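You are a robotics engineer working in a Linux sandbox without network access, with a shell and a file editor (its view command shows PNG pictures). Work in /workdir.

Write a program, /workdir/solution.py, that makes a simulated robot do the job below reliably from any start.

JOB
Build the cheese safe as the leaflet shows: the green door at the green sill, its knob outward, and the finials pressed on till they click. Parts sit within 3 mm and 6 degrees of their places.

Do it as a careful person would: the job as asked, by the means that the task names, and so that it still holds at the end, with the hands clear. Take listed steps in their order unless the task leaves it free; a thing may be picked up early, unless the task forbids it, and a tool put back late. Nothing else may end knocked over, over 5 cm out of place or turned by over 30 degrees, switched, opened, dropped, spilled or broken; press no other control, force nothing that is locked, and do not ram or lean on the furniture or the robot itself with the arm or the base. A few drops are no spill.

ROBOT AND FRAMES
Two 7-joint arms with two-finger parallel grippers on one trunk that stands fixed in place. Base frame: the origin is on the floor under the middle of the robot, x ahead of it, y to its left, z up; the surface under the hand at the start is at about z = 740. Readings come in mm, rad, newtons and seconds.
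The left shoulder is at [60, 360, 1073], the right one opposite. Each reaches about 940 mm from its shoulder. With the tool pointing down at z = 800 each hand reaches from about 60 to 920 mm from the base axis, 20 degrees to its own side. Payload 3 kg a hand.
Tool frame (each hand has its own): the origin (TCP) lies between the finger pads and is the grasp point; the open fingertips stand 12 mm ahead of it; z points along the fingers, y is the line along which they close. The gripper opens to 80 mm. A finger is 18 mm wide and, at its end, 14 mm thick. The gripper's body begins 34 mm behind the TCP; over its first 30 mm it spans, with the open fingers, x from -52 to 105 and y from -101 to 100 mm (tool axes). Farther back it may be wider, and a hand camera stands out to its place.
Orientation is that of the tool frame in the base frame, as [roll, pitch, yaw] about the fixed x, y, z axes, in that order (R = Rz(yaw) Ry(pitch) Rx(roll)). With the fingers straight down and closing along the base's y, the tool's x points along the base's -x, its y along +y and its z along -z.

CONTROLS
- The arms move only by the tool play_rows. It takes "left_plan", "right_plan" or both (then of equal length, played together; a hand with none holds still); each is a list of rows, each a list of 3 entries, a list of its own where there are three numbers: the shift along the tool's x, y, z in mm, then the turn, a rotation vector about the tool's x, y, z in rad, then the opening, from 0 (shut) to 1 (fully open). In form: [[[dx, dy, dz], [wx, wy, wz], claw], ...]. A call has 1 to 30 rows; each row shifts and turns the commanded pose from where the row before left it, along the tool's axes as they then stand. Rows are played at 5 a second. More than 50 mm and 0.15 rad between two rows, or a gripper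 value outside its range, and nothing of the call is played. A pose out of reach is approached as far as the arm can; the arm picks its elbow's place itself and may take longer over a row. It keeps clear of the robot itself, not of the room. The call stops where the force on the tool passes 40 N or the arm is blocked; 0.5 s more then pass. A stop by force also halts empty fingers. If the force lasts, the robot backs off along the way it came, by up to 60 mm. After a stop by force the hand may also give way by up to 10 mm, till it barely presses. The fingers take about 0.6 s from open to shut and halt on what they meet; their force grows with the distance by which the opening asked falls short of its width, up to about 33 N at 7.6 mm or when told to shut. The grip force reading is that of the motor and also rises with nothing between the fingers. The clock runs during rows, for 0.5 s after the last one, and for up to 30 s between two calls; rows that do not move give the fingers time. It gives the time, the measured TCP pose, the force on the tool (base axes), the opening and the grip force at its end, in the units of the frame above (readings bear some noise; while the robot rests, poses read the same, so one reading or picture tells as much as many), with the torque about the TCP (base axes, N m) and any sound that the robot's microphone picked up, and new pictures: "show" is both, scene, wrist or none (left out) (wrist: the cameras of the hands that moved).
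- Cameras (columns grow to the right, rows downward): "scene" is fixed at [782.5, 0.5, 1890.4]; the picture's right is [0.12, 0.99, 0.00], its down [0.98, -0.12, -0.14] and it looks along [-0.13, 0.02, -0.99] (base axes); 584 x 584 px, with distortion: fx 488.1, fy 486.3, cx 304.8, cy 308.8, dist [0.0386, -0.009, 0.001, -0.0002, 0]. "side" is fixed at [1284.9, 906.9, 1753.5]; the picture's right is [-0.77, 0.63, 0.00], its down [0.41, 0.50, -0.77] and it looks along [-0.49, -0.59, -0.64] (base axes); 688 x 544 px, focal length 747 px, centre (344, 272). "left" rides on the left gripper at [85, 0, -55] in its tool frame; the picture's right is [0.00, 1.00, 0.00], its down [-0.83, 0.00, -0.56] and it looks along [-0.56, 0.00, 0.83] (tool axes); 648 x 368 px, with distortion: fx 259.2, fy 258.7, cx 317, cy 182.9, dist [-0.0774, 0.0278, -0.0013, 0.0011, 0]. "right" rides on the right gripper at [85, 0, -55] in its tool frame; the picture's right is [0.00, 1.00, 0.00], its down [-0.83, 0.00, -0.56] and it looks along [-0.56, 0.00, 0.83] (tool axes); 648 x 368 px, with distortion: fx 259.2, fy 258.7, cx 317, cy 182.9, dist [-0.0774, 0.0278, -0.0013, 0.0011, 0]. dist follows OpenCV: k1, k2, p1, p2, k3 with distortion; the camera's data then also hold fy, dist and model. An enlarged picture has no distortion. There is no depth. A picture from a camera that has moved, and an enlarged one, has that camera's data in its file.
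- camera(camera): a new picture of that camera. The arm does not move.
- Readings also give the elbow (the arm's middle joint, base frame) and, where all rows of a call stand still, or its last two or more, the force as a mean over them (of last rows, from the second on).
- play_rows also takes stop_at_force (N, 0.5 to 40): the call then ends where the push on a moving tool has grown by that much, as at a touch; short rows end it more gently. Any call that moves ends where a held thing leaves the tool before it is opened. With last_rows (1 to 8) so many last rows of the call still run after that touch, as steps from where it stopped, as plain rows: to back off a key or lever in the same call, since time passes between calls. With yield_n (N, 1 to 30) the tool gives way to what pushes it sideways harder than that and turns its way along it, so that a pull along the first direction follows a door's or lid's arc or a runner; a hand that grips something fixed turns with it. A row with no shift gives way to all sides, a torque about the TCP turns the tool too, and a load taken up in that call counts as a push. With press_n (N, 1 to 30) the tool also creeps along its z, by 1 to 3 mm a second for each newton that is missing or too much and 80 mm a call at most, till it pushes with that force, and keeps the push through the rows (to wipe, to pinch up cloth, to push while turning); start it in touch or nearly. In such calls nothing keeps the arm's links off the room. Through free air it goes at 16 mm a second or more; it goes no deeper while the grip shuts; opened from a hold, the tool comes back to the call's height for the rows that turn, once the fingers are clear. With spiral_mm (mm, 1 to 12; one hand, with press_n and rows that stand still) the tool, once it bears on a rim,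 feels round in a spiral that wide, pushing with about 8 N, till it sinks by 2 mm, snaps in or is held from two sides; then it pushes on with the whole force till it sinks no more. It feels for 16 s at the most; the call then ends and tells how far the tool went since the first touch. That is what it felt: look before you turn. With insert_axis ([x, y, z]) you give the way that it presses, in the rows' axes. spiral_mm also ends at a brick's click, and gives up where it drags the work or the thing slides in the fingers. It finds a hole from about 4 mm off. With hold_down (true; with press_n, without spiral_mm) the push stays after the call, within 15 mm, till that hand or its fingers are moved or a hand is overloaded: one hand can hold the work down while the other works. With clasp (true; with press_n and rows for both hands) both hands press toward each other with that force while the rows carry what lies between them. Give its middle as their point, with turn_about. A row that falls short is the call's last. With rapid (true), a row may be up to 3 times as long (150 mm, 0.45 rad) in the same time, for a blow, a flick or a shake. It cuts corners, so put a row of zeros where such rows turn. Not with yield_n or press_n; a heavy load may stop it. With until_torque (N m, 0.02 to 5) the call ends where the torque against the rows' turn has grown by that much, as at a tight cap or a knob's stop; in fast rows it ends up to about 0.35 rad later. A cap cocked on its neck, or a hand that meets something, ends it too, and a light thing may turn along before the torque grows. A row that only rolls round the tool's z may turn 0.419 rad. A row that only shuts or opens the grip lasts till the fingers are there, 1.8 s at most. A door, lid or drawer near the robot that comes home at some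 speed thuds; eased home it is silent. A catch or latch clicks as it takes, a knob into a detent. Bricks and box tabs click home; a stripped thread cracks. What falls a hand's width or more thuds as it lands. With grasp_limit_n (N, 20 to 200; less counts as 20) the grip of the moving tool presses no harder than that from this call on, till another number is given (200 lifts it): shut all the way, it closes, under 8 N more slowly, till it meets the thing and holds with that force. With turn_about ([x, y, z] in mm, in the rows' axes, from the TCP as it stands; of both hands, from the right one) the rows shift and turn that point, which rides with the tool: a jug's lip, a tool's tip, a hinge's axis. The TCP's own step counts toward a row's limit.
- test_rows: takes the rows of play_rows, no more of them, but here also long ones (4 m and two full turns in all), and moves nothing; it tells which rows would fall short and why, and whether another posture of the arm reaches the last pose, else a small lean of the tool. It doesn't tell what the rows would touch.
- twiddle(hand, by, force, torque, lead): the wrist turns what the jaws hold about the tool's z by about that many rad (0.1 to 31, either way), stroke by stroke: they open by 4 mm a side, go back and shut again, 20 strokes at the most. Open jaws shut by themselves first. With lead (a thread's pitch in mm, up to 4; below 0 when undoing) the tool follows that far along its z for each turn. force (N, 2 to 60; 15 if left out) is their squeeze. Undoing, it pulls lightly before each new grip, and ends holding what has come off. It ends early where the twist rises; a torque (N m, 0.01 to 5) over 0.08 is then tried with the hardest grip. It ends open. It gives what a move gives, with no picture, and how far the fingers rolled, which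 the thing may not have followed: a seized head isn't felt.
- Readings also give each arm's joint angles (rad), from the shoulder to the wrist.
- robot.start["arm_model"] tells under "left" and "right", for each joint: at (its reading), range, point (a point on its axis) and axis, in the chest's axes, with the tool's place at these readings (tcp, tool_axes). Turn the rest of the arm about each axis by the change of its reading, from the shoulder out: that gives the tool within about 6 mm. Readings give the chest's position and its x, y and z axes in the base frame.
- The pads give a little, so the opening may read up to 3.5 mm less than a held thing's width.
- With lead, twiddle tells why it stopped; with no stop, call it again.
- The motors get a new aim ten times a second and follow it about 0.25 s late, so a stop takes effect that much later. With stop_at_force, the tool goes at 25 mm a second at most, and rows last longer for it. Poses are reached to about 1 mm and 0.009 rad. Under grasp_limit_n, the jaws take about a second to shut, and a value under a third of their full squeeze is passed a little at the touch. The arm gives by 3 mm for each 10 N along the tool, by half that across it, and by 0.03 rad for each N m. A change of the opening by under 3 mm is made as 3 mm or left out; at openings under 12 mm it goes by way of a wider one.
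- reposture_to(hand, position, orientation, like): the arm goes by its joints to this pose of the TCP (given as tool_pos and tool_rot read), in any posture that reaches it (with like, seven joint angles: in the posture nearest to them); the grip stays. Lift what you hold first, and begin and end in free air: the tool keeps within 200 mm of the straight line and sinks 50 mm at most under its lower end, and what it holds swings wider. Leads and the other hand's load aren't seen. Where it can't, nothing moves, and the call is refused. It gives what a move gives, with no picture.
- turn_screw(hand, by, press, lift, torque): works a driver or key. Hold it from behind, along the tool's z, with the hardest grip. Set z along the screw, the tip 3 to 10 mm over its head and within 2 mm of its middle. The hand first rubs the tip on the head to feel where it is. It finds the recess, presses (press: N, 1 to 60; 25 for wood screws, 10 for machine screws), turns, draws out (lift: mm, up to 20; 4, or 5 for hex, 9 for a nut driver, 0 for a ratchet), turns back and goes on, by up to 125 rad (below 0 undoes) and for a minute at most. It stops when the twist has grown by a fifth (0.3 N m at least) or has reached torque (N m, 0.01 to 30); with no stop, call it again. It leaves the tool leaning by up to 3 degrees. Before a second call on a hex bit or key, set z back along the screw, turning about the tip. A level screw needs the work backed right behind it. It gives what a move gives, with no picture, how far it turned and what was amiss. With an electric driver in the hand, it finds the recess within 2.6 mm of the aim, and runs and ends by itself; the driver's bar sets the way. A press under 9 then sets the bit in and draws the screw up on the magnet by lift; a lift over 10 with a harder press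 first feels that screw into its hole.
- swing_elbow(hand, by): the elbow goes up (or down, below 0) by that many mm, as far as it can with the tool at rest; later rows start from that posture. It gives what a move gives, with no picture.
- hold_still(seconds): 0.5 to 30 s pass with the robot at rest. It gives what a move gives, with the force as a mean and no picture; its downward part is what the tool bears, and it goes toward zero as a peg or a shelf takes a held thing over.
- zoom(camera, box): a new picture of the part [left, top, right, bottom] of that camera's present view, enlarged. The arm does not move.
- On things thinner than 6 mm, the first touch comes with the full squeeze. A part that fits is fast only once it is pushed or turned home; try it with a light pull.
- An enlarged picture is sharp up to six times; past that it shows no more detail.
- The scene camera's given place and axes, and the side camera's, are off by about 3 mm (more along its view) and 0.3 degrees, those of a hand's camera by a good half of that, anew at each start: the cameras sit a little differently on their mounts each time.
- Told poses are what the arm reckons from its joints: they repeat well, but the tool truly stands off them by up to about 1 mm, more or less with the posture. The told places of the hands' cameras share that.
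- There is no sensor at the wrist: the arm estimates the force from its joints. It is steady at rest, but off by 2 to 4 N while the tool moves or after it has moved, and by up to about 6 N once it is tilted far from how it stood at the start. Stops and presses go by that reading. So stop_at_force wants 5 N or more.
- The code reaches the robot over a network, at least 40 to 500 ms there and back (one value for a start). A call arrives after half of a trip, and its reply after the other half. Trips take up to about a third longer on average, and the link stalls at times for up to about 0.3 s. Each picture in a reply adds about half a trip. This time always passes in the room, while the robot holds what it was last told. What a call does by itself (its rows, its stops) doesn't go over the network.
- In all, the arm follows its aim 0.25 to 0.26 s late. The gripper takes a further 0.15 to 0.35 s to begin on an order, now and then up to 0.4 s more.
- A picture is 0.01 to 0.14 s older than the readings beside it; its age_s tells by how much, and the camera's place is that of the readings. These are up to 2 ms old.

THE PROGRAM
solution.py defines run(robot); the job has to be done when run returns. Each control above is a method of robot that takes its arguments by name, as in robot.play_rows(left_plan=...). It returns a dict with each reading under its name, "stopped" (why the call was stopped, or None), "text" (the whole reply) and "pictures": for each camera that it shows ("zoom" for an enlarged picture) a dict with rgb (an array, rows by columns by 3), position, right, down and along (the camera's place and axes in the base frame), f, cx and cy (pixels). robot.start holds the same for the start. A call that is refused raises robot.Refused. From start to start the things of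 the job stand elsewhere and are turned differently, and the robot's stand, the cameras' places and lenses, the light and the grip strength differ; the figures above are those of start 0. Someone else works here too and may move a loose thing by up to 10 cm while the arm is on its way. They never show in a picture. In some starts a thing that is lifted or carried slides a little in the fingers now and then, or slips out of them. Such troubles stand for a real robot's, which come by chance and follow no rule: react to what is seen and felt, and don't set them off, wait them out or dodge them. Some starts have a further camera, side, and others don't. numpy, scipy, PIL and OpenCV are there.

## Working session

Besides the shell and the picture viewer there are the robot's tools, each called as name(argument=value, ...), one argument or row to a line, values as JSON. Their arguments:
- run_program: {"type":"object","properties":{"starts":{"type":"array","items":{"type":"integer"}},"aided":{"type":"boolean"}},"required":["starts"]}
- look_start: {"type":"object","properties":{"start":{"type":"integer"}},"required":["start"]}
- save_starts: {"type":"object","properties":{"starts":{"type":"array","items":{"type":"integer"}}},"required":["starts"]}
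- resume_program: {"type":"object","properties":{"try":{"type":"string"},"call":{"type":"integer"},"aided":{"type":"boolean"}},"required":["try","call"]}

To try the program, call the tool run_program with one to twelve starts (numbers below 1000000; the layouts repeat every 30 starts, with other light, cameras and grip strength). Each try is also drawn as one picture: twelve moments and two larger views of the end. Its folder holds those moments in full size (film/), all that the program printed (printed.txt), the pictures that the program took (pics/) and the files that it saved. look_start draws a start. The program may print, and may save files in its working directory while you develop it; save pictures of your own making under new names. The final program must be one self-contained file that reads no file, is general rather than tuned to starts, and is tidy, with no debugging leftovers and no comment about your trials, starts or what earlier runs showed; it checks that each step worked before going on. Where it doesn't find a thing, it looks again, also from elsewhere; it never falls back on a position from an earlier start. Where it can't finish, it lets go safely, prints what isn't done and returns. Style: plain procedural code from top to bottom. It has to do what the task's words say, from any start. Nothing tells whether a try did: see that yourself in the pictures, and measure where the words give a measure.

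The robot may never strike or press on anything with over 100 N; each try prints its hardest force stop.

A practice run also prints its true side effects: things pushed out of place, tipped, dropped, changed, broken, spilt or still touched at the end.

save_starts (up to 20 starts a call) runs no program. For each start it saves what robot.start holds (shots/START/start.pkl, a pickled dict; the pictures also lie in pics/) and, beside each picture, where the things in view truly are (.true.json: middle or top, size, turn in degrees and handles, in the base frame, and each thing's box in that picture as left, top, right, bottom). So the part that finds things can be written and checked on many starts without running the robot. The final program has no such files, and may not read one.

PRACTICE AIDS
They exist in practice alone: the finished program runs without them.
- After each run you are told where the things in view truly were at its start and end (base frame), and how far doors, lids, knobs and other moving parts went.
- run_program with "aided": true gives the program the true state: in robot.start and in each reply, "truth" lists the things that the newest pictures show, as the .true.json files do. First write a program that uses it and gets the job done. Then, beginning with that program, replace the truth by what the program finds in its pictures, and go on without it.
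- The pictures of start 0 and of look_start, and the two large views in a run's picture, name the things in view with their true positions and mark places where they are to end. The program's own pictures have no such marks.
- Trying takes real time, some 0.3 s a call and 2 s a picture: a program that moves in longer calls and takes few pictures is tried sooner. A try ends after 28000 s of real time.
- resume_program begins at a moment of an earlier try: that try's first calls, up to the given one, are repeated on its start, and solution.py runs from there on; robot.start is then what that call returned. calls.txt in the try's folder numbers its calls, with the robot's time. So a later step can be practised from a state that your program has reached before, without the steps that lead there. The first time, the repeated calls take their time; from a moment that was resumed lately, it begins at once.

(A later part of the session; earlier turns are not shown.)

```bash
cd /workdir && cat src/a_geometry.py
```

```text
from contextlib import suppress
from functools import partial
from itertools import chain, islice

import cv2
import numpy as np
from scipy.optimize import linear_sum_assignment
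from scipy.spatial.transform import Rotation
from scipy.stats import qmc

# ---------------------------------------------------------------- poses (4 x 4, mm)

DEG = np.pi / 180
UP = np.array([0.0, 0.0, 1.0])


def frame(rotation=None, position=(0, 0, 0)):
    pose = np.eye(4)
    if rotation is not None:
        pose[:3, :3] = rotation
    pose[:3, 3] = position
    return pose


def shift(x, y, z):
    return frame(None, (x, y, z))


def turn(axis, degrees):
    return frame(Rotation.from_euler(axis, degrees, degrees=True).as_matrix())


def spins(step):
    return np.array([turn("z", a) for a in range(0, 360, step)])


def raised(pose, height):
    return shift(0, 0, height) @ pose


def inverse(pose):
    return np.linalg.inv(pose)


def carry(pose, points):
    return np.asarray(points, float) @ pose[:3, :3].T + pose[:3, 3]


def carry_each(poses, point):
    return poses[:, :3, :3] @ point + poses[:, :3, 3]


def unit(vectors):
    vectors = np.asarray(vectors, float)
    return vectors / (np.linalg.norm(vectors, axis=-1, keepdims=True) + 1e-12)


def rotvec(rotation):
    return Rotation.from_matrix(rotation).as_rotvec()


def heading(pose):
    return np.arctan2(pose[1, 0], pose[0, 0]) / DEG


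def euler(pose):
    rest = turn("z", -heading(pose)) @ pose
    return [float(np.arctan2(-rest[1, 2], rest[1, 1])), float(np.arctan2(-rest[2, 0], rest[0, 0])), float(heading(pose) * DEG)]


def lean(pose):
    return np.arccos(np.clip(pose[2, 2], -1, 1)) / DEG


def levelled(pose):
    """The pose stood upright."""
    return along(UP, pose[:3, 3], pose[:3, 0])


def apart(a, b):
    """Distance (mm) and angle (degrees) between two poses."""
    return np.linalg.norm(a[:3, 3] - b[:3, 3]), np.linalg.norm(rotvec(a[:3, :3].T @ b[:3, :3])) / DEG


def along(axis, position, x_near=(1.0, 0.0, 0.0)):
    """The pose at position whose z is axis and whose x is nearest to x_near."""
    z = unit(axis)
    y = np.cross(z, x_near)
    y = unit(y if np.linalg.norm(y) > 1e-3 else np.cross(z, [0.3, 0.5, 0.8]))
    return frame(np.column_stack([np.cross(y, z), y, z]), position)


# ---------------------------------------------------------------- shapes
# A shape has straight edges, turned solids (axis point and a profile of radius, height), and
# boxes (pose, half sizes) that stand for it where it hides things or is in the way.

def box(xs, ys, zs):
    spans = np.array([xs, ys, zs], float)
    return shift(*spans.mean(1)), np.abs(spans[:, 1] - spans[:, 0]) / 2


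def placed(pose, boxes):
    return [(pose @ centre, half) for centre, half in boxes]


def outline(points):
    points = np.array(points, float)
    return list(np.stack([points, np.roll(points, -1, 0)], 1))


def rectangle(xs, ys):
    return [(xs[0], ys[0]), (xs[1], ys[0]), (xs[1], ys[1]), (xs[0], ys[1])]


def level(corners, z):
    return outline([(x, y, z) for x, y in corners])


def prism(corners, low, high):
    return level(corners, low) + level(corners, high) + [np.array([(x, y, low), (x, y, high)]) for x, y in corners]


def circle(x, y, z, radius):
    return level([(x + radius * np.cos(a), y + radius * np.sin(a)) for a in np.arange(20) * 18 * DEG], z)


def shape(edges=(), boxes=(), turned=(), bulk=()):
    """bulk: further boxes, around the turned solids, that are in the way but hide nothing."""
    return {"edges": np.array(edges, float).reshape(-1, 2, 3), "boxes": list(boxes),
            "turned": [(np.array(at, float), np.array(profile, float)) for at, profile in turned],
            "bulk": list(boxes) + list(bulk)}


def combined(parts):
    """One shape made of several (shape, pose); turned solids must stand upright in it."""
    return {"edges": np.concatenate([carry(pose, model["edges"]) for model, pose in parts]),
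            "boxes": [b for model, pose in parts for b in placed(pose, model["boxes"])],
            "turned": [(carry(pose, at), profile) for model, pose in parts for at, profile in model["turned"]],
            "bulk": [b for model, pose in parts for b in placed(pose, model["bulk"])]}


def corners_of(boxes):
    signs = np.array([(x, y, z) for x in (-1, 1) for y in (-1, 1) for z in (-1, 1)])
    return np.concatenate([carry(pose, signs * half) for pose, half in boxes])


TABLE = 740.0
PITCH = 80.0          # from the middle of the safe to a post, along each axis
FLOOR_THICK = 24.0
BOARD_THICK = 12.0
TENON = 12.0
POST_HIGH = 140.0     # from shoulder to shoulder
PIN_TOP = 168.0
PANEL_HIGH = 138.0
ROOF_THICK = 12.0
FINIAL_HIGH = 33.0
CORNERS = [(-PITCH, -PITCH), (PITCH, -PITCH), (PITCH, PITCH), (-PITCH, PITCH)]

# Floor: origin in the middle of its top, x toward the sill.
FLOOR = shape(
    prism(rectangle((-105, 105), (-105, 105)), -FLOOR_THICK, 0) + level(rectangle((-58, 58), (-58, 58)), 1.2)
    + level(rectangle((89.5, 105), (-50, 50)), 0.2)
    + [e for x, y in CORNERS for e in level(rectangle((x - 7.1, x + 7.1), (y - 7.1, y + 7.1)), 0)],
    [box((-105, 105), (-105, 105), (-FLOOR_THICK, 0))])

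# Post: origin in the middle of its lower shoulder, grooves toward +x and +y.
POST = shape(
    prism([(-12, -12), (12, -12), (12, -3.6), (6.3, -3.6), (6.3, 3.6), (12, 3.6), (12, 12), (3.6, 12), (3.6, 6.3),
           (-3.6, 6.3), (-3.6, 12), (-12, 12)], 0, POST_HIGH) + prism(rectangle((-7, 7), (-7, 7)), 1 - TENON, 0),
    [box((-12, 6.3), (-12, 6.3), (0, POST_HIGH)), box((-12, 12), (-12, -3.6), (0, POST_HIGH)),
     box((-12, -3.6), (-12, 12), (0, POST_HIGH)), box((3.6, 12), (3.6, 12), (0, POST_HIGH)),
     box((-7, 7), (-7, 7), (-TENON, 0))],
    [((0, 0, 0), [(5, POST_HIGH), (5, PIN_TOP - 2), (3, PIN_TOP)])],
    [box((-5, 5), (-5, 5), (POST_HIGH, PIN_TOP))])
POST_ENDS = shape([e for e in prism(rectangle((-7, 7), (-7, 7)), 1 - TENON, -2) if e[0, 2] < -2], POST["boxes"],
                  [((0, 0, 0), [(5, POST_HIGH + 4), (5, PIN_TOP - 2), (3, PIN_TOP)])])
POST_TOP = shape([np.maximum(e, (-99, -99, POST_HIGH - 35)) for e in POST["edges"] if e[:, 2].max() == POST_HIGH], POST["boxes"], POST["turned"])
POST_FOOT = shape([np.minimum(e, (99, 99, 30)) for e in POST["edges"] if e[:, 2].min() <= 0], POST["boxes"])
POST_MIDDLE = shift(0, 0, POST_HIGH / 2)

# Panel and door: origin in the middle of the lower edge, x across it (toward the door's knob).
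PANEL_EDGES = (prism(rectangle((-3, 3), (-73, 73)), 4, PANEL_HIGH - 4) + prism(rectangle((-3, 3), (-57, 57)), 16, 122)
               + level(rectangle((-2, 2), (-71, 71)), 0) + level(rectangle((-2, 2), (-71, 71)), PANEL_HIGH))
PANEL_RAILS = [box((-3, 3), (-73, -57), (4, 134)), box((-3, 3), (57, 73), (4, 134)),
               box((-3, 3), (-73, 73), (4, 16)), box((-3, 3), (-73, 73), (122, 134)), box((-0.4, 0.4), (-60, 60), (14, 124))]
PANEL_SLAB = box((-3, 3), (-73, 73), (0, PANEL_HIGH))
PANEL_FEET = np.array([(0.0, -72.0, 0.0), (0.0, 72.0, 0.0)])
PANEL = shape(PANEL_EDGES, PANEL_RAILS, (), [PANEL_SLAB])
KNOB_EDGES = [carry(shift(0, 0, 129) @ turn("y", 90), e) for e in circle(0, 0, 9.3, 5.7) + circle(0, 0, 14, 5.7)]
KNOB_EDGES += [np.array([(x0, side * y, 129), (x1, side * y, 129)]) for side in (-1, 1) for x0, x1, y in ((3, 9, 2.5), (10, 13.5, 6))]
DOOR = shape(PANEL_EDGES + KNOB_EDGES, PANEL_RAILS + [box((10, 13.5), (-4, 4), (125, 133))], (), [PANEL_SLAB, box((3, 15), (-6, 6), (123, 135))])
KNOB = shape(KNOB_EDGES, DOOR["boxes"])

# Roof: origin in the middle of its underside.
ROOF = shape(
    prism(rectangle((-104.6, 104.6), (-104.6, 104.6)), 0, ROOF_THICK) + [e for x, y in CORNERS for e in circle(x, y, ROOF_THICK, 6)],
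    [box((-104.6, 104.6), (-104.6, 104.6), (0, ROOF_THICK))],
    [((0, 0, 0), [(20, 12), (20, 15.5), (12.8, 16), (12.8, 44.5), (17, 47.5), (14, 54.8)])],
    [box((-17, 17), (-17, 17), (12, 55))])

# Finial: origin in the middle of its foot, z toward its head.
FINIAL_PROFILE = [(11, 0), (12, 1.5), (12, 18), (9.1, 21), (11, 26), (8.1, 31.2)]
FINIAL = shape(circle(0, 0, 0, 5.4), (), [((0, 0, 0), FINIAL_PROFILE)], [box((-11, 11), (-11, 11), (0, FINIAL_HIGH))])
FINIAL_RIMS = np.array([circle(0, 0, z, radius) for radius, z in FINIAL_PROFILE])[:, :, 0]
FINIAL_MIDDLE = np.array([0.0, 0.0, 15.0])

# Rack: origin on the table under its middle, x along the rows of slots, y toward the posts' row.
RACK_SLOTS = (-105, -35, 35, 105)
SLOT_DEEP = 16.0
RACK = shape(
    prism(rectangle((-140, 140), (-135, 135)), 0, BOARD_THICK) + prism(rectangle((-125, 125), (80, 120)), BOARD_THICK, 26)
    + prism(rectangle((-125, 125), (-125, 45)), BOARD_THICK, 28),
    [box((-140, 140), (-135, 135), (0, BOARD_THICK)), box((-125, 125), (80, 120), (0, 26)),
     box((-125, 125), (-125, 45), (0, 28))])

# Roof board: origin on the table under its middle, x toward the finials' end.
BOARD = shape(prism(rectangle((-150, 150), (-125, 125)), 0, BOARD_THICK), [box((-150, 150), (-125, 125), (0, BOARD_THICK))],
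              (), [box((-120, 60), (-90, 90), (0, BOARD_THICK + 10))])

# Leaflet: origin on the table under its middle, x toward its printed side; it leans back.
LEAFLET = shape(outline([(96.5, -211, 3), (96.5, 211, 3), (-56, 211, 265), (-56, -211, 265)]), (), (),
                [box((-110, 110 - 40 * k), (-225, 225), (0, 70 * (k + 1))) for k in range(4)])

SHAPES = {"floor": FLOOR, "post": POST, "panel": PANEL, "door": DOOR, "roof": ROOF, "finial": FINIAL,
          "rack": RACK, "board": BOARD, "leaflet": LEAFLET}

# The hand, in the tool's frame.
OPEN = 80.0
FINGER_EDGES = np.array([
    [(8.6, 9.35, 9.8), (8.6, 9.35, -4.6)], [(9.0, 14.2, 8.3), (8.8, 14.3, -4.6)], [(8.5, 9.0, 10.35), (8.5, 2.0, 10.35)],
    [(8.8, 14.3, -5.2), (8.8, 9.6, -5.2)], [(8.3, 8.0, -5.35), (-7.7, 8.0, -5.35)], [(-8.1, 7.6, -5.35), (-8.1, 1.0, -5.35)]])
PALM = [box((-20, 20), (-102, 102), (-60, -34)), box((-28, 28), (-104, 104), (-110, -60)),
        box((-53, -28), (-19, 19), (-84, -42)), (shift(93, 0, -64) @ turn("y", -34), np.array([14.0, 15.0, 16.0])),
        box((28, 90), (-15, 15), (-100, -66)), box((-70, 70), (-70, 70), (-160, -108))]


def finger_boxes(width):
    return [box((-x, x), side * (width / 2 + np.array(ys)), zs) for side in (-1, 1)
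            for x, ys, zs in ((9, (0, 14), (-6, 12)), (11, (8, 27), (-34, -5)))]
```

```bash
cd /workdir && cat src/d_arm.py src/e_motion.py
```

```text
# ---------------------------------------------------------------- the arms' reach and room

HANDS = ("left", "right")
SIDE = {"left": 1, "right": -1}
STATE = {}            # the robot, its last reading, and what is kept for each hand
THINGS = {}           # name -> kind, pose, and the thing or hand that bears it
REST_POSTURE = np.array([0.0, 0.0, 0.0, 1.9, 0.0, 1.2, -0.8])
HIGH = TABLE + 330    # where an empty hand travels
CLEAR = TABLE + 250   # where its fingers are over everything but the leaflet
DOWN = turn("y", 180)  # fingers down, camera toward the robot
NEAR = 30.0           # gaps wider than this are not worked out


def arm_model(start, hand):
    model, chest = start["arm_model"][hand], frame(np.array(start["chest axes"]).T, start["chest position"])
    return {"at": np.array(model["at"]), "range": np.array(model["range"]), "points": carry(chest, model["point"]),
            "axes": unit(model["axis"]) @ chest[:3, :3].T, "tool": chest @ frame(np.array(model["tool_axes"]).T, model["tcp"])}


def arm_at(arm, postures):
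    """For n postures: a point on each joint's axis, the axes, and the tool's pose."""
    angles = (postures - arm["at"])[..., None, None]
    cross = np.cross(np.eye(3), arm["axes"][:, None])
    joints = np.tile(np.eye(4), (len(postures), 7, 1, 1))
    joints[..., :3, :3] += np.sin(angles) * cross + (1 - np.cos(angles)) * (cross @ cross)
    joints[..., :3, 3] = arm["points"] - (joints[..., :3, :3] @ arm["points"][..., None])[..., 0]
    for k in range(1, 7):
        joints[:, k] = joints[:, k - 1] @ joints[:, k]
    points = (joints[..., :3, :3] @ arm["points"][..., None])[..., 0] + joints[..., :3, 3]
    return points, (joints[..., :3, :3] @ arm["axes"][..., None])[..., 0], joints[:, 6] @ arm["tool"]


def follow(arm, postures, poses, rounds, toward=None):
    """The postures that reach the poses with the least joint motion (or nearest to toward), and by how many mm they miss."""
    for k in range(rounds + 1):
        points, axes, tools = arm_at(arm, postures)
        spin = Rotation.from_matrix(poses[:, :3, :3] @ tools[:, :3, :3].transpose(0, 2, 1)).as_rotvec()
        error = np.hstack([(poses[:, :3, 3] - tools[:, :3, 3]) / 1000, spin])
        if k == rounds:
            return postures, np.linalg.norm(error * [1000, 1000, 1000, 200, 200, 200], axis=1)
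        columns = np.concatenate([np.cross(axes, tools[:, None, :3, 3] - points) / 1000, axes], 2)
        drift = 0.3 * (toward - postures) * [1, 1, 1, 0, 1, 0, 0] if toward is not None and k < rounds - 3 else 0 * postures
        wanted = error[..., None] - columns.transpose(0, 2, 1) @ drift[..., None]
        step = drift + (columns @ np.linalg.solve(columns.transpose(0, 2, 1) @ columns + 1e-4 * np.eye(6), wanted))[..., 0]
        step /= np.maximum(np.abs(step).max(1, keepdims=True) / 0.6, 1)
        postures = np.clip(postures + step, *arm["range"].T)


def strain(arm, postures, miss):
    """A cost for postures near a joint's end or full stretch, or with the elbow behind the stand; infinite where they will not do."""
    room = np.minimum(postures - arm["range"][:, 0], arm["range"][:, 1] - postures)
    room[:, 3] = np.minimum(room[:, 3], postures[:, 3] - 0.6)
    room[:, 6] -= 0.15
    behind = -arm_at(arm, postures)[0][:, 3, 0]
    cost = (np.maximum(0.6 - room, 0) ** 2).sum(1) * 8 + np.maximum(behind, 0) / 25
    return np.where((miss < 2) & (room.min(1) > 0.13) & (behind < 50), cost, np.inf)


def postures_for(arm, poses):
    """For each pose a few postures, the elbow further in or out and the wrist either way round, and their strain."""
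    seeds = np.array([REST_POSTURE + [-0.6 * swing, 0.3, swing, -0.2, 0, 0, roll] for swing in (0, -0.8, 0.8) for roll in (-1.5, 1.5)])
    seeds = np.tile(seeds, (len(poses), 1))
    postures, miss = follow(arm, seeds, np.repeat(poses, 6, 0), 16, seeds)
    cost = strain(arm, postures, miss) + 0.3 * postures[:, 2] ** 2 + 0.1 * postures[:, 4] ** 2
    return postures.reshape(-1, 6, 7), cost.reshape(-1, 6)


def gaps(poses, boxes, obstacles):
    """For each pose, the least gap between the boxes that ride on it and the obstacles (below 0: they overlap)."""
    least = np.full(len(poses), NEAR)
    a, half_a = poses[:, None] @ np.array([b[0] for b in boxes]), np.array([b[1] for b in boxes])
    b, half_b = np.array([b[0] for b in obstacles]), np.array([b[1] for b in obstacles])
    span_a, span_b = (np.abs(a[..., :3, :3]) @ half_a[..., None])[..., 0], (np.abs(b[:, :3, :3]) @ half_b[..., None])[..., 0]
    n, i, j = np.nonzero((np.abs(a[:, :, None, :3, 3] - b[:, :3, 3]) < span_a[:, :, None] + span_b + NEAR).all(-1))
    own, other = a[n, i, :3, :3], b[j, :3, :3]
    own_axes, other_axes = own.transpose(0, 2, 1), other.transpose(0, 2, 1)
    axes = unit(np.concatenate([own_axes, other_axes, np.cross(own_axes[:, :, None], other_axes[:, None]).reshape(-1, 9, 3)], 1))
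    gap = (np.abs(axes @ (a[n, i, :3, 3] - b[j, :3, 3])[..., None]) - np.abs(axes @ own) @ half_a[i, :, None]
           - np.abs(axes @ other) @ half_b[j, :, None])[..., 0]
    np.minimum.at(least, n, np.where(np.abs(axes).sum(-1) > 0.5, gap, -np.inf).max(1))
    return least


def link_gaps(arm, postures, obstacles):
    """The least gap between the obstacles and the wrist and forearm."""
    points, axes, tools = arm_at(arm, postures)
    least = np.full(len(postures), NEAR)
    for z, link in ((tools[:, :3, 2], box((-135, 135), (-55, 55), (-55, 55))),
                    (unit(points[:, 4] - points[:, 3]), box((-60, 60), (-125, 125), (-420, 55)))):
        y = unit(axes[:, 5] - z * (axes[:, 5] * z).sum(1, keepdims=True))
        poses = np.tile(np.eye(4), (len(postures), 1, 1))
        poses[:, :3] = np.stack([np.cross(y, z), y, z, points[:, 5]], -1)
        least = np.minimum(least, gaps(poses, [link], obstacles))
    return least


def boxes_of(name, which="bulk"):
    return placed(THINGS[name]["pose"], SHAPES[THINGS[name]["kind"]][which])


def room_of(name, margin=0):
    """The corners of the room that a thing takes, with a margin round it."""
    return corners_of([(pose, half + margin) for pose, half in boxes_of(name)])


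def obstacles_but(*names):
    things = [name for name, thing in THINGS.items() if name not in names and thing["on"] not in HANDS]
    return [box((200, 1400), (-900, 900), (TABLE - 100, TABLE))] + [b for name in things for b in boxes_of(name)]


def sweep(a, b, long_way, count):
    """count poses on the way from a to b, which turns about the upright the short or the long way round."""
    spin = Rotation.from_matrix(b[:3, :3] @ a[:3, :3].T)
    z, w = spin.as_quat()[2:]
    yaw = (2 * np.arctan2(z, w) + np.pi) % (2 * np.pi) - np.pi
    tip = (Rotation.from_rotvec(-yaw * UP) * spin).as_rotvec()
    yaw -= 2 * np.pi * np.copysign(long_way, yaw)
    parts = np.arange(1, count + 1)[:, None] / count
    poses = np.tile(np.eye(4), (count, 1, 1))
    poses[:, :3, :3] = (Rotation.from_rotvec(parts * yaw * UP) * Rotation.from_rotvec(parts * tip)).as_matrix() @ a[:3, :3]
    poses[:, :3, 3] = a[:3, 3] + parts * (b[:3, 3] - a[:3, 3])
    return poses


def at_height(pose, z):
    return raised(pose, z - pose[2, 3])


def aloft(hand, pose):
    """The pose raised to travelling height and, far out, drawn in toward the shoulder."""
    out = (pose[:3, 3] - STATE["arm"][hand]["points"][1]) * [1, 1, 0]
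    return shift(*-unit(out) * np.clip(np.linalg.norm(out) - 660, 0, 90)) @ at_height(pose, HIGH + 80 * (lean(pose @ DOWN) > 45))


def backed(poses, distance):
    """The tool's poses drawn back, as straight up as what lies between the open fingers allows."""
    poses, across = poses.copy(), poses[..., :3, 1]
    poses[..., :3, 3] += unit(UP - across * across[..., 2:]) * distance
    return poses


def way_gaps(poses, boxes, obstacles):
    """The least gap round the boxes as the tool comes down on each pose."""
    return gaps(np.concatenate([backed(poses, distance) for distance in (0, 15, 35, 60, 90)]), boxes, obstacles).reshape(5, -1).min(0)


def pose_costs(hand, poses, opening, obstacles):
    """What it costs this hand to stand at each pose."""
    gap = np.minimum(way_gaps(poses, PALM, obstacles), way_gaps(poses, finger_boxes(opening), obstacles) + 3)
    free = np.flatnonzero((gap > np.clip(5 - STATE["setbacks"], 1, 4)) & (np.abs(poses[:, 2, 1]) < 0.72))
    cost = np.full(len(poses), np.inf)
    if len(free):
        postures, costs = postures_for(STATE["arm"][hand], poses[free])
        found = np.isfinite(costs)
        costs[found] += np.where(link_gaps(STATE["arm"][hand], postures[found], obstacles) > 10, 0, np.inf)
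        cost[free] = costs.min(1) + 4 / gap[free]
    return cost


def path_costs(hand, postures, paths, obstacles):
    """What it costs to follow each path of poses from its posture, as the arm would."""
    arm, cost = STATE["arm"][hand], np.zeros(len(paths))
    for k in range(paths.shape[1]):
        live = np.flatnonzero(np.isfinite(cost))
        if len(live):
            postures[live], miss = follow(arm, postures[live], paths[live, k], 3)
            gap = link_gaps(arm, postures[live], obstacles)
            cost[live] = np.where(gap > 10, np.maximum(cost[live], strain(arm, postures[live], miss)), np.inf)
    return cost


def variety(size):
    """Random costs, so that a step that keeps failing is tried in other ways."""
    return STATE["dice"].random(size) * np.clip(STATE["setbacks"] - 1, 0, 3)


def carrying_height(name, option):
    """The tool's height at which the gripped thing passes over all others but the leaflet."""
    corners = carry(inverse(option["grip"]), corners_of(SHAPES[THINGS[name]["kind"]]["bulk"]))
    hangs = -min((corners @ option[end][2, :3]).min() for end in ("pick", "place"))
    return max(corners_of(obstacles_but(name, "leaflet"))[:, 2].max() + 30 + hangs, CLEAR + 10)


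def carry_plans(name, grips, goals, spare):
    """Yields ways to take a thing to one of the goals, the easiest first. The jaws open by spare more than it is thick.
    grips: (cost, the tool's pose on the thing, its turns that leave it looking the same, thickness); goals: (cost, pose, the step that ends the move)."""
    obstacles, thing, options = obstacles_but(name), THINGS[name], []
    for hand in HANDS if goals else ():
        for grip_cost, grip, turns, thick in grips:
            picks = thing["pose"] @ turns @ grip
            places = np.concatenate([goal @ turns @ grip for _, goal, _ in goals])
            pick_costs = np.where(way_gaps(picks, PALM, boxes_of(name)) > 0, pose_costs(hand, picks, thick + spare, obstacles), np.inf)
            if not np.isfinite(pick_costs).any():
                continue
            costs = grip_cost + pick_costs[:, None] + pose_costs(hand, places, thick + spare, obstacles)
            costs += np.repeat([cost for cost, _, _ in goals], len(turns)) + variety(costs.shape)
            costs += 0.1 * (3 - np.einsum("aij,bij->ab", picks[:, :3, :3], places[:, :3, :3]))
            for a, b in zip(*np.nonzero(np.isfinite(costs))):
                options.append({"cost": costs[a, b], "hand": hand, "grip": grip, "pick": picks[a], "place": places[b],
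                                "finish": goals[b // len(turns)][2], "thick": thick, "opening": thick + spare})
    options.sort(key=lambda option: option["cost"])
    for first in range(0, min(len(options), 400), 40):
        plans = [plan for hand in HANDS for plan in with_paths(name, [o for o in options[first:first + 40] if o["hand"] == hand])]
        yield from sorted(plans, key=lambda plan: plan["cost"])[:4]


def with_paths(name, options):
    """Those options (of one hand) that can be carried through, each with its first posture and its way."""
    if not options:
        return []
    hand, obstacles, plans = options[0]["hand"], obstacles_but(name), []
    postures, costs = postures_for(STATE["arm"][hand], np.array([aloft(hand, option["pick"]) for option in options]))
    for number, option in enumerate(options):
        high = carrying_height(name, option)
        lifted, over = at_height(option["pick"], high), at_height(option["place"], high)
        load = placed(inverse(option["grip"]), SHAPES[THINGS[name]["kind"]]["bulk"])
        for long_way in (0, 1):
            across = sweep(lifted, over, long_way, 14)
            if gaps(across, PALM + load, obstacles).min() > 10:
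                stops = [aloft(hand, lifted), at_height(lifted, CLEAR), option["pick"], lifted, over, option["place"], at_height(over, CLEAR), aloft(hand, over)]
                path = np.concatenate([across if a is lifted else sweep(a, b, 0, 2) for a, b in zip(stops, stops[1:])])
                plans += [dict(option, number=number, posture=posture, high=high, across=across, path=path, cost=option["cost"] + 0.3 * cost + long_way)
                          for posture, cost in zip(postures[number], costs[number]) if np.isfinite(cost)]
    if not plans:
        return []
    costs = path_costs(hand, np.array([plan["posture"] for plan in plans]), np.array([plan["path"] for plan in plans]), obstacles)
    plans = [dict(plan, cost=plan["cost"] + cost) for plan, cost in zip(plans, costs) if np.isfinite(cost)]
    return list({plan["number"]: plan for plan in sorted(plans, key=lambda plan: -plan["cost"])}.values())


# ---------------------------------------------------------------- moving and looking

FAST, SLOW, GENTLE = 45.0, 9.0, 3.0   # mm a row


class Trouble(Exception):
    """A step did not go as it should."""


def reading(hand, what):
    return STATE["reading"][f"{hand}_{what}"]


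def tool(hand):
    return frame(Rotation.from_euler("xyz", reading(hand, "tool_rot")).as_matrix(), reading(hand, "tool_pos"))


def set_pose(name, pose):
    """Notes where a thing is, and takes along what it bears."""
    change = pose @ inverse(THINGS[name]["pose"])
    THINGS[name]["pose"] = pose
    for other, thing in THINGS.items():
        if thing["on"] == name:
            set_pose(other, change @ thing["pose"])


def lose(name):
    """Forgets where a thing is, but for where to begin looking."""
    STATE["lost at"][name] = THINGS.pop(name)["pose"]


def held_by(hand):
    return next((name for name, thing in THINGS.items() if thing["on"] == hand), None)


def note(hand, reply, aim=None):
    """Takes in a reply. Rows start from the commanded pose, which readings tell only roughly, so it is reckoned along."""
    before = tool(hand)
    STATE["reading"] = reply
    heard = str(reply.get("heard"))
    STATE["clicks"] += heard.count("snap") + heard.count("click") - heard.count("pop")
    now, held = tool(hand), held_by(hand)
    if held:
        set_pose(held, now @ inverse(before) @ THINGS[held]["pose"])
    if aim is None or np.abs(now[:3, 3] - aim[:3, 3]).max() > 1.1 or apart(now, aim)[1] > 0.8:
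        STATE["aim"][hand] = now
    else:
        STATE["aim"][hand] = shift(*(0.2 * (now[:3, 3] - aim[:3, 3]))) @ aim
    if held and reading(hand, "width") < 0.8:
        lose(held)
        raise Trouble(f"the {held} slipped out of the fingers")


def play(hand, poses, step=FAST, rests=1, **options):
    """Leads the tool through the poses; gives why it was stopped, or None."""
    claw, at, rows, aims = STATE["opening"][hand] / OPEN, STATE["aim"][hand], [], []
    for pose in poses:
        mm, degrees = apart(at, pose)
        count = int(max(1, np.ceil(mm / step), np.ceil(degrees / min(step / 4, 8))))
        way, spin = (pose[:3, 3] - at[:3, 3]) / count, rotvec(at[:3, :3].T @ pose[:3, :3]) / count
        for _ in range(count):
            rows.append([(at[:3, :3].T @ way).tolist(), spin.tolist(), claw])
            at = frame(at[:3, :3] @ Rotation.from_rotvec(spin).as_matrix(), at[:3, 3] + way)
            aims.append(at)
    rows += [[[0, 0, 0], [0, 0, 0], claw]] * rests
    aims += [at] * rests
    for first in range(0, len(rows), 30):
        reply = STATE["robot"].play_rows(**{f"{hand}_plan": rows[first:first + 30]}, **options)
        note(hand, reply, None if reply["stopped"] else aims[first:first + 30][-1])
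        if reply["stopped"]:
            return reply["stopped"]
    return None


def reaches(hand, poses):
    """Whether the arm says that it can follow the poses from where it stands."""
    steps = [inverse(a) @ b for a, b in zip([STATE["aim"][hand], *poses], poses)]
    reply = STATE["robot"].test_rows(**{f"{hand}_plan": [[s[:3, 3].tolist(), rotvec(s[:3, :3]).tolist(), 1] for s in steps]})
    return "every row is in reach" in reply["text"]


def move(hand, *poses, step=FAST):
    """A move through free air."""
    stopped = play(hand, poses, step)
    if not stopped and apart(tool(hand), poses[-1])[0] > 3:
        stopped = play(hand, poses[-1:], step)
    if stopped or apart(tool(hand), poses[-1])[0] > 6:
        raise Trouble(f"the {hand} hand did not get where it should: {stopped or 'it fell short'}")


def feel_to(hand, pose, force, step=4.0):
    """A slow move that ends at a touch; gives how many mm were left."""
    play(hand, [pose], step, stop_at_force=force)
    return apart(tool(hand), pose)[0]


def set_jaws(hand, opening):
    STATE["opening"][hand] = opening
    if play(hand, [], rests=2):
        play(hand, [], rests=2)


def rise(hand, z, step=FAST):
    if STATE["aim"][hand][2, 3] < z - 1:
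        move(hand, at_height(STATE["aim"][hand], z), step=step)


def reposture(hand, pose, posture):
    """Goes by the joints to the pose, in about that posture; tells whether the arm found a way."""
    try:
        note(hand, STATE["robot"].reposture_to(hand=hand, position=pose[:3, 3].tolist(), orientation=euler(pose), like=[float(q) for q in posture]))
    except STATE["robot"].Refused:
        return False
    return True


def travel(hand, pose, posture=None):
    """Takes a hand, high over everything, to a pose in a fresh posture; if need be, with its fingers down on the way."""
    start = STATE["aim"][hand]
    if start[2, 3] < aloft(hand, start)[2, 3] - 3:
        play(hand, [at_height(start, max(start[2, 3], CLEAR)), aloft(hand, start)])
    if tool(hand)[2, 3] < HIGH - 25:
        play(hand, [aloft(hand, start) @ turn("z", -30 * np.sign(reading(hand, "joint angles")[6] - REST_POSTURE[6]))])
    if tool(hand)[2, 3] < HIGH - 25:
        raise Trouble(f"the {hand} hand cannot rise")
    if abs(reading(hand, "width") - STATE["opening"][hand]) > 5:
        set_jaws(hand, STATE["opening"][hand])
    if posture is None:
        postures, costs = postures_for(STATE["arm"][hand], pose[None])
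        posture = postures[0, costs.argmin()]
    if not reposture(hand, pose, posture):
        here, there = (along(-UP, end[:3, 3], np.cross(UP, end[:3, 1])) for end in (tool(hand), pose))
        for stop, like in ((here, reading(hand, "joint angles")), (there, posture), (pose, posture)):
            if not reposture(hand, stop, like):
                play(hand, [stop])
    if apart(tool(hand), pose)[0] > 6:
        raise Trouble(f"the {hand} hand did not get where it should: {STATE['reading']['stopped']}")


def park(hand):
    """Takes a hand out of the other's way, with its camera toward the work."""
    pose = shift(370, 620 * SIDE[hand], HIGH + 90) @ turn("z", -70 * SIDE[hand]) @ DOWN @ turn("y", -30)
    if apart(tool(hand), pose)[0] > 20:
        travel(hand, pose)


def other_hand(hand):
    return HANDS[hand == "left"]


def camera_view(camera):
    """What the camera would see now, without a picture."""
    view = STATE["camera"][camera]
    return dict(view, pose=tool(camera) @ view["pose"]) if camera in HANDS else view


def look(camera, points=None):
    """A new picture; with points, an enlarged one of the part that holds them."""
    if points is None:
        picture = STATE["robot"].camera(camera=camera)["pictures"][camera]
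    else:
        view = camera_view(camera)
        pixels = np.clip(project(view, points), 0, view["size"])
        half = np.minimum(np.maximum(np.ptp(pixels, axis=0), view["size"] / 6) / 2, view["size"] / 2)
        middle = np.clip((pixels.min(0) + pixels.max(0)) / 2, half, view["size"] - half)
        corners = [int(round(v)) for v in (*(middle - half), *(middle + half))]
        picture = STATE["robot"].zoom(camera=camera, box=corners)["pictures"]["zoom"]
    view = as_view(picture, STATE["correction"].get(camera, (0, 0, 0)))
    view["hands"] = [b for hand in HANDS for b in placed(tool(hand), finger_boxes(reading(hand, "width")) + (PALM if hand != camera else []))]
    view["hiders"] = view["hands"] + [b for name in map(held_by, HANDS) if name for b in boxes_of(name)]
    return view


def look_round(points, count, hands=HANDS, stereo=False):
    """Enlarged pictures of the points from several sides, by the hand that gets there most easily.
    With stereo, two more are taken a little aside of each."""
    middle, obstacles = points.mean(0), obstacles_but()
    poses = np.array([shift(middle[0], middle[1], max(HIGH, middle[2] + 170)) @ turn("z", yaw) @ shift(-back, 0, 0) @ DOWN
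                      for yaw in range(0, 360, 30) for back in ((100, 160, 260) if stereo else (-20, 40, 120, 260))])
    eyes = carry_each(poses, STATE["camera"]["left"]["pose"][:3, 3])
    blockers = [b for b in obstacles if not hidden(middle, middle[None] + 1e-3, [(b[0], b[1] + 8)])[0]]
    unseen = np.array([hidden(eye, (points + middle) / 2, blockers).mean() for eye in eyes])
    far = np.linalg.norm((poses[:, :3, 3] - middle)[:, :2], axis=1) > 200
    costs = {hand: pose_costs(hand, poses, OPEN, obstacles) + 6 * unseen + 6 * far + variety(len(poses)) for hand in hands}
    hand = min(hands, key=lambda h: np.sort(np.minimum(costs[h], 9))[:12].sum())
    cost, views = costs[hand], []
    park(other_hand(hand))
    STATE["opening"][hand] = OPEN
    for _ in range(count):
        best = np.argmin(cost + np.array([apart(tool(hand), pose)[1] for pose in poses]) / 400)
        if not np.isfinite(cost[best]):
            raise Trouble("no hand can look there")
        travel(hand, poses[best])
        views.append(look(hand, points))
        for step in (shift(-40, 0, 0), shift(0, 40 * SIDE[hand], 0)) if stereo else ():
            play(hand, [step @ poses[best]])
            views.append(look(hand, points))
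        cost = cost + 20 * np.maximum(0.55 - np.linalg.norm(unit(eyes - middle) - unit(eyes[best] - middle), axis=1), 0)
    return views


def look_across(hand, points, normal):
    """An enlarged picture of the points from the hand's own side of the table, as nearly along the normal as it can be had."""
    middle = points.mean(0)
    poses = np.array([shift(middle[0], middle[1], HIGH + 90) @ turn("z", -yaw * SIDE[hand]) @ shift(-400, 0, 0) @ DOWN @ turn("y", -25)
                      for yaw in range(50, 121, 10)])
    cost = pose_costs(hand, poses, OPEN, obstacles_but()) - 8 * np.abs(unit((poses[:, :3, 3] - middle) * [1, 1, 0]) @ normal)
    if np.isfinite(cost.min()) and apart(tool(hand), poses[cost.argmin()])[0] > 30:
        with suppress(Trouble):
            travel(hand, poses[cost.argmin()])
    return look(hand, points)


def calibrate(hand):
    """Finds from the hand's own fingers how far its camera sits off the told place."""
    model = shape([(FINGER_EDGES + [0, reading(hand, "width") / 2, 0]) * [1, side, 1] for side in (-1, 1)])
    view = look(hand, carry(tool(hand), np.concatenate([model["edges"][:, 0] + d for d in (-6, 6)])))
    seen, support = fit([dict(view, hiders=[])], model, tool(hand), (5, 5, 5, 0, 0, 0))
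    if support > 0.45:
        STATE["correction"][hand] = (tool(hand)[:3, 3] - seen[:3, 3]) @ view["pose"][:3, :3]


def begin(robot):
    STATE.update(robot=robot, reading=robot.start, correction={}, camera={}, clicks=0, setbacks=0, dice=np.random.default_rng(0))
    THINGS.clear()
    STATE["arm"] = {hand: arm_model(robot.start, hand) for hand in HANDS}
    STATE["aim"] = {hand: tool(hand) for hand in HANDS}
    STATE["opening"] = {hand: OPEN for hand in HANDS}
    STATE["lost at"] = {}
    for camera, picture in robot.start["pictures"].items():
        view = as_view(picture)
        STATE["camera"][camera] = dict(view, pose=inverse(tool(camera)) @ view["pose"]) if camera in HANDS else view
```

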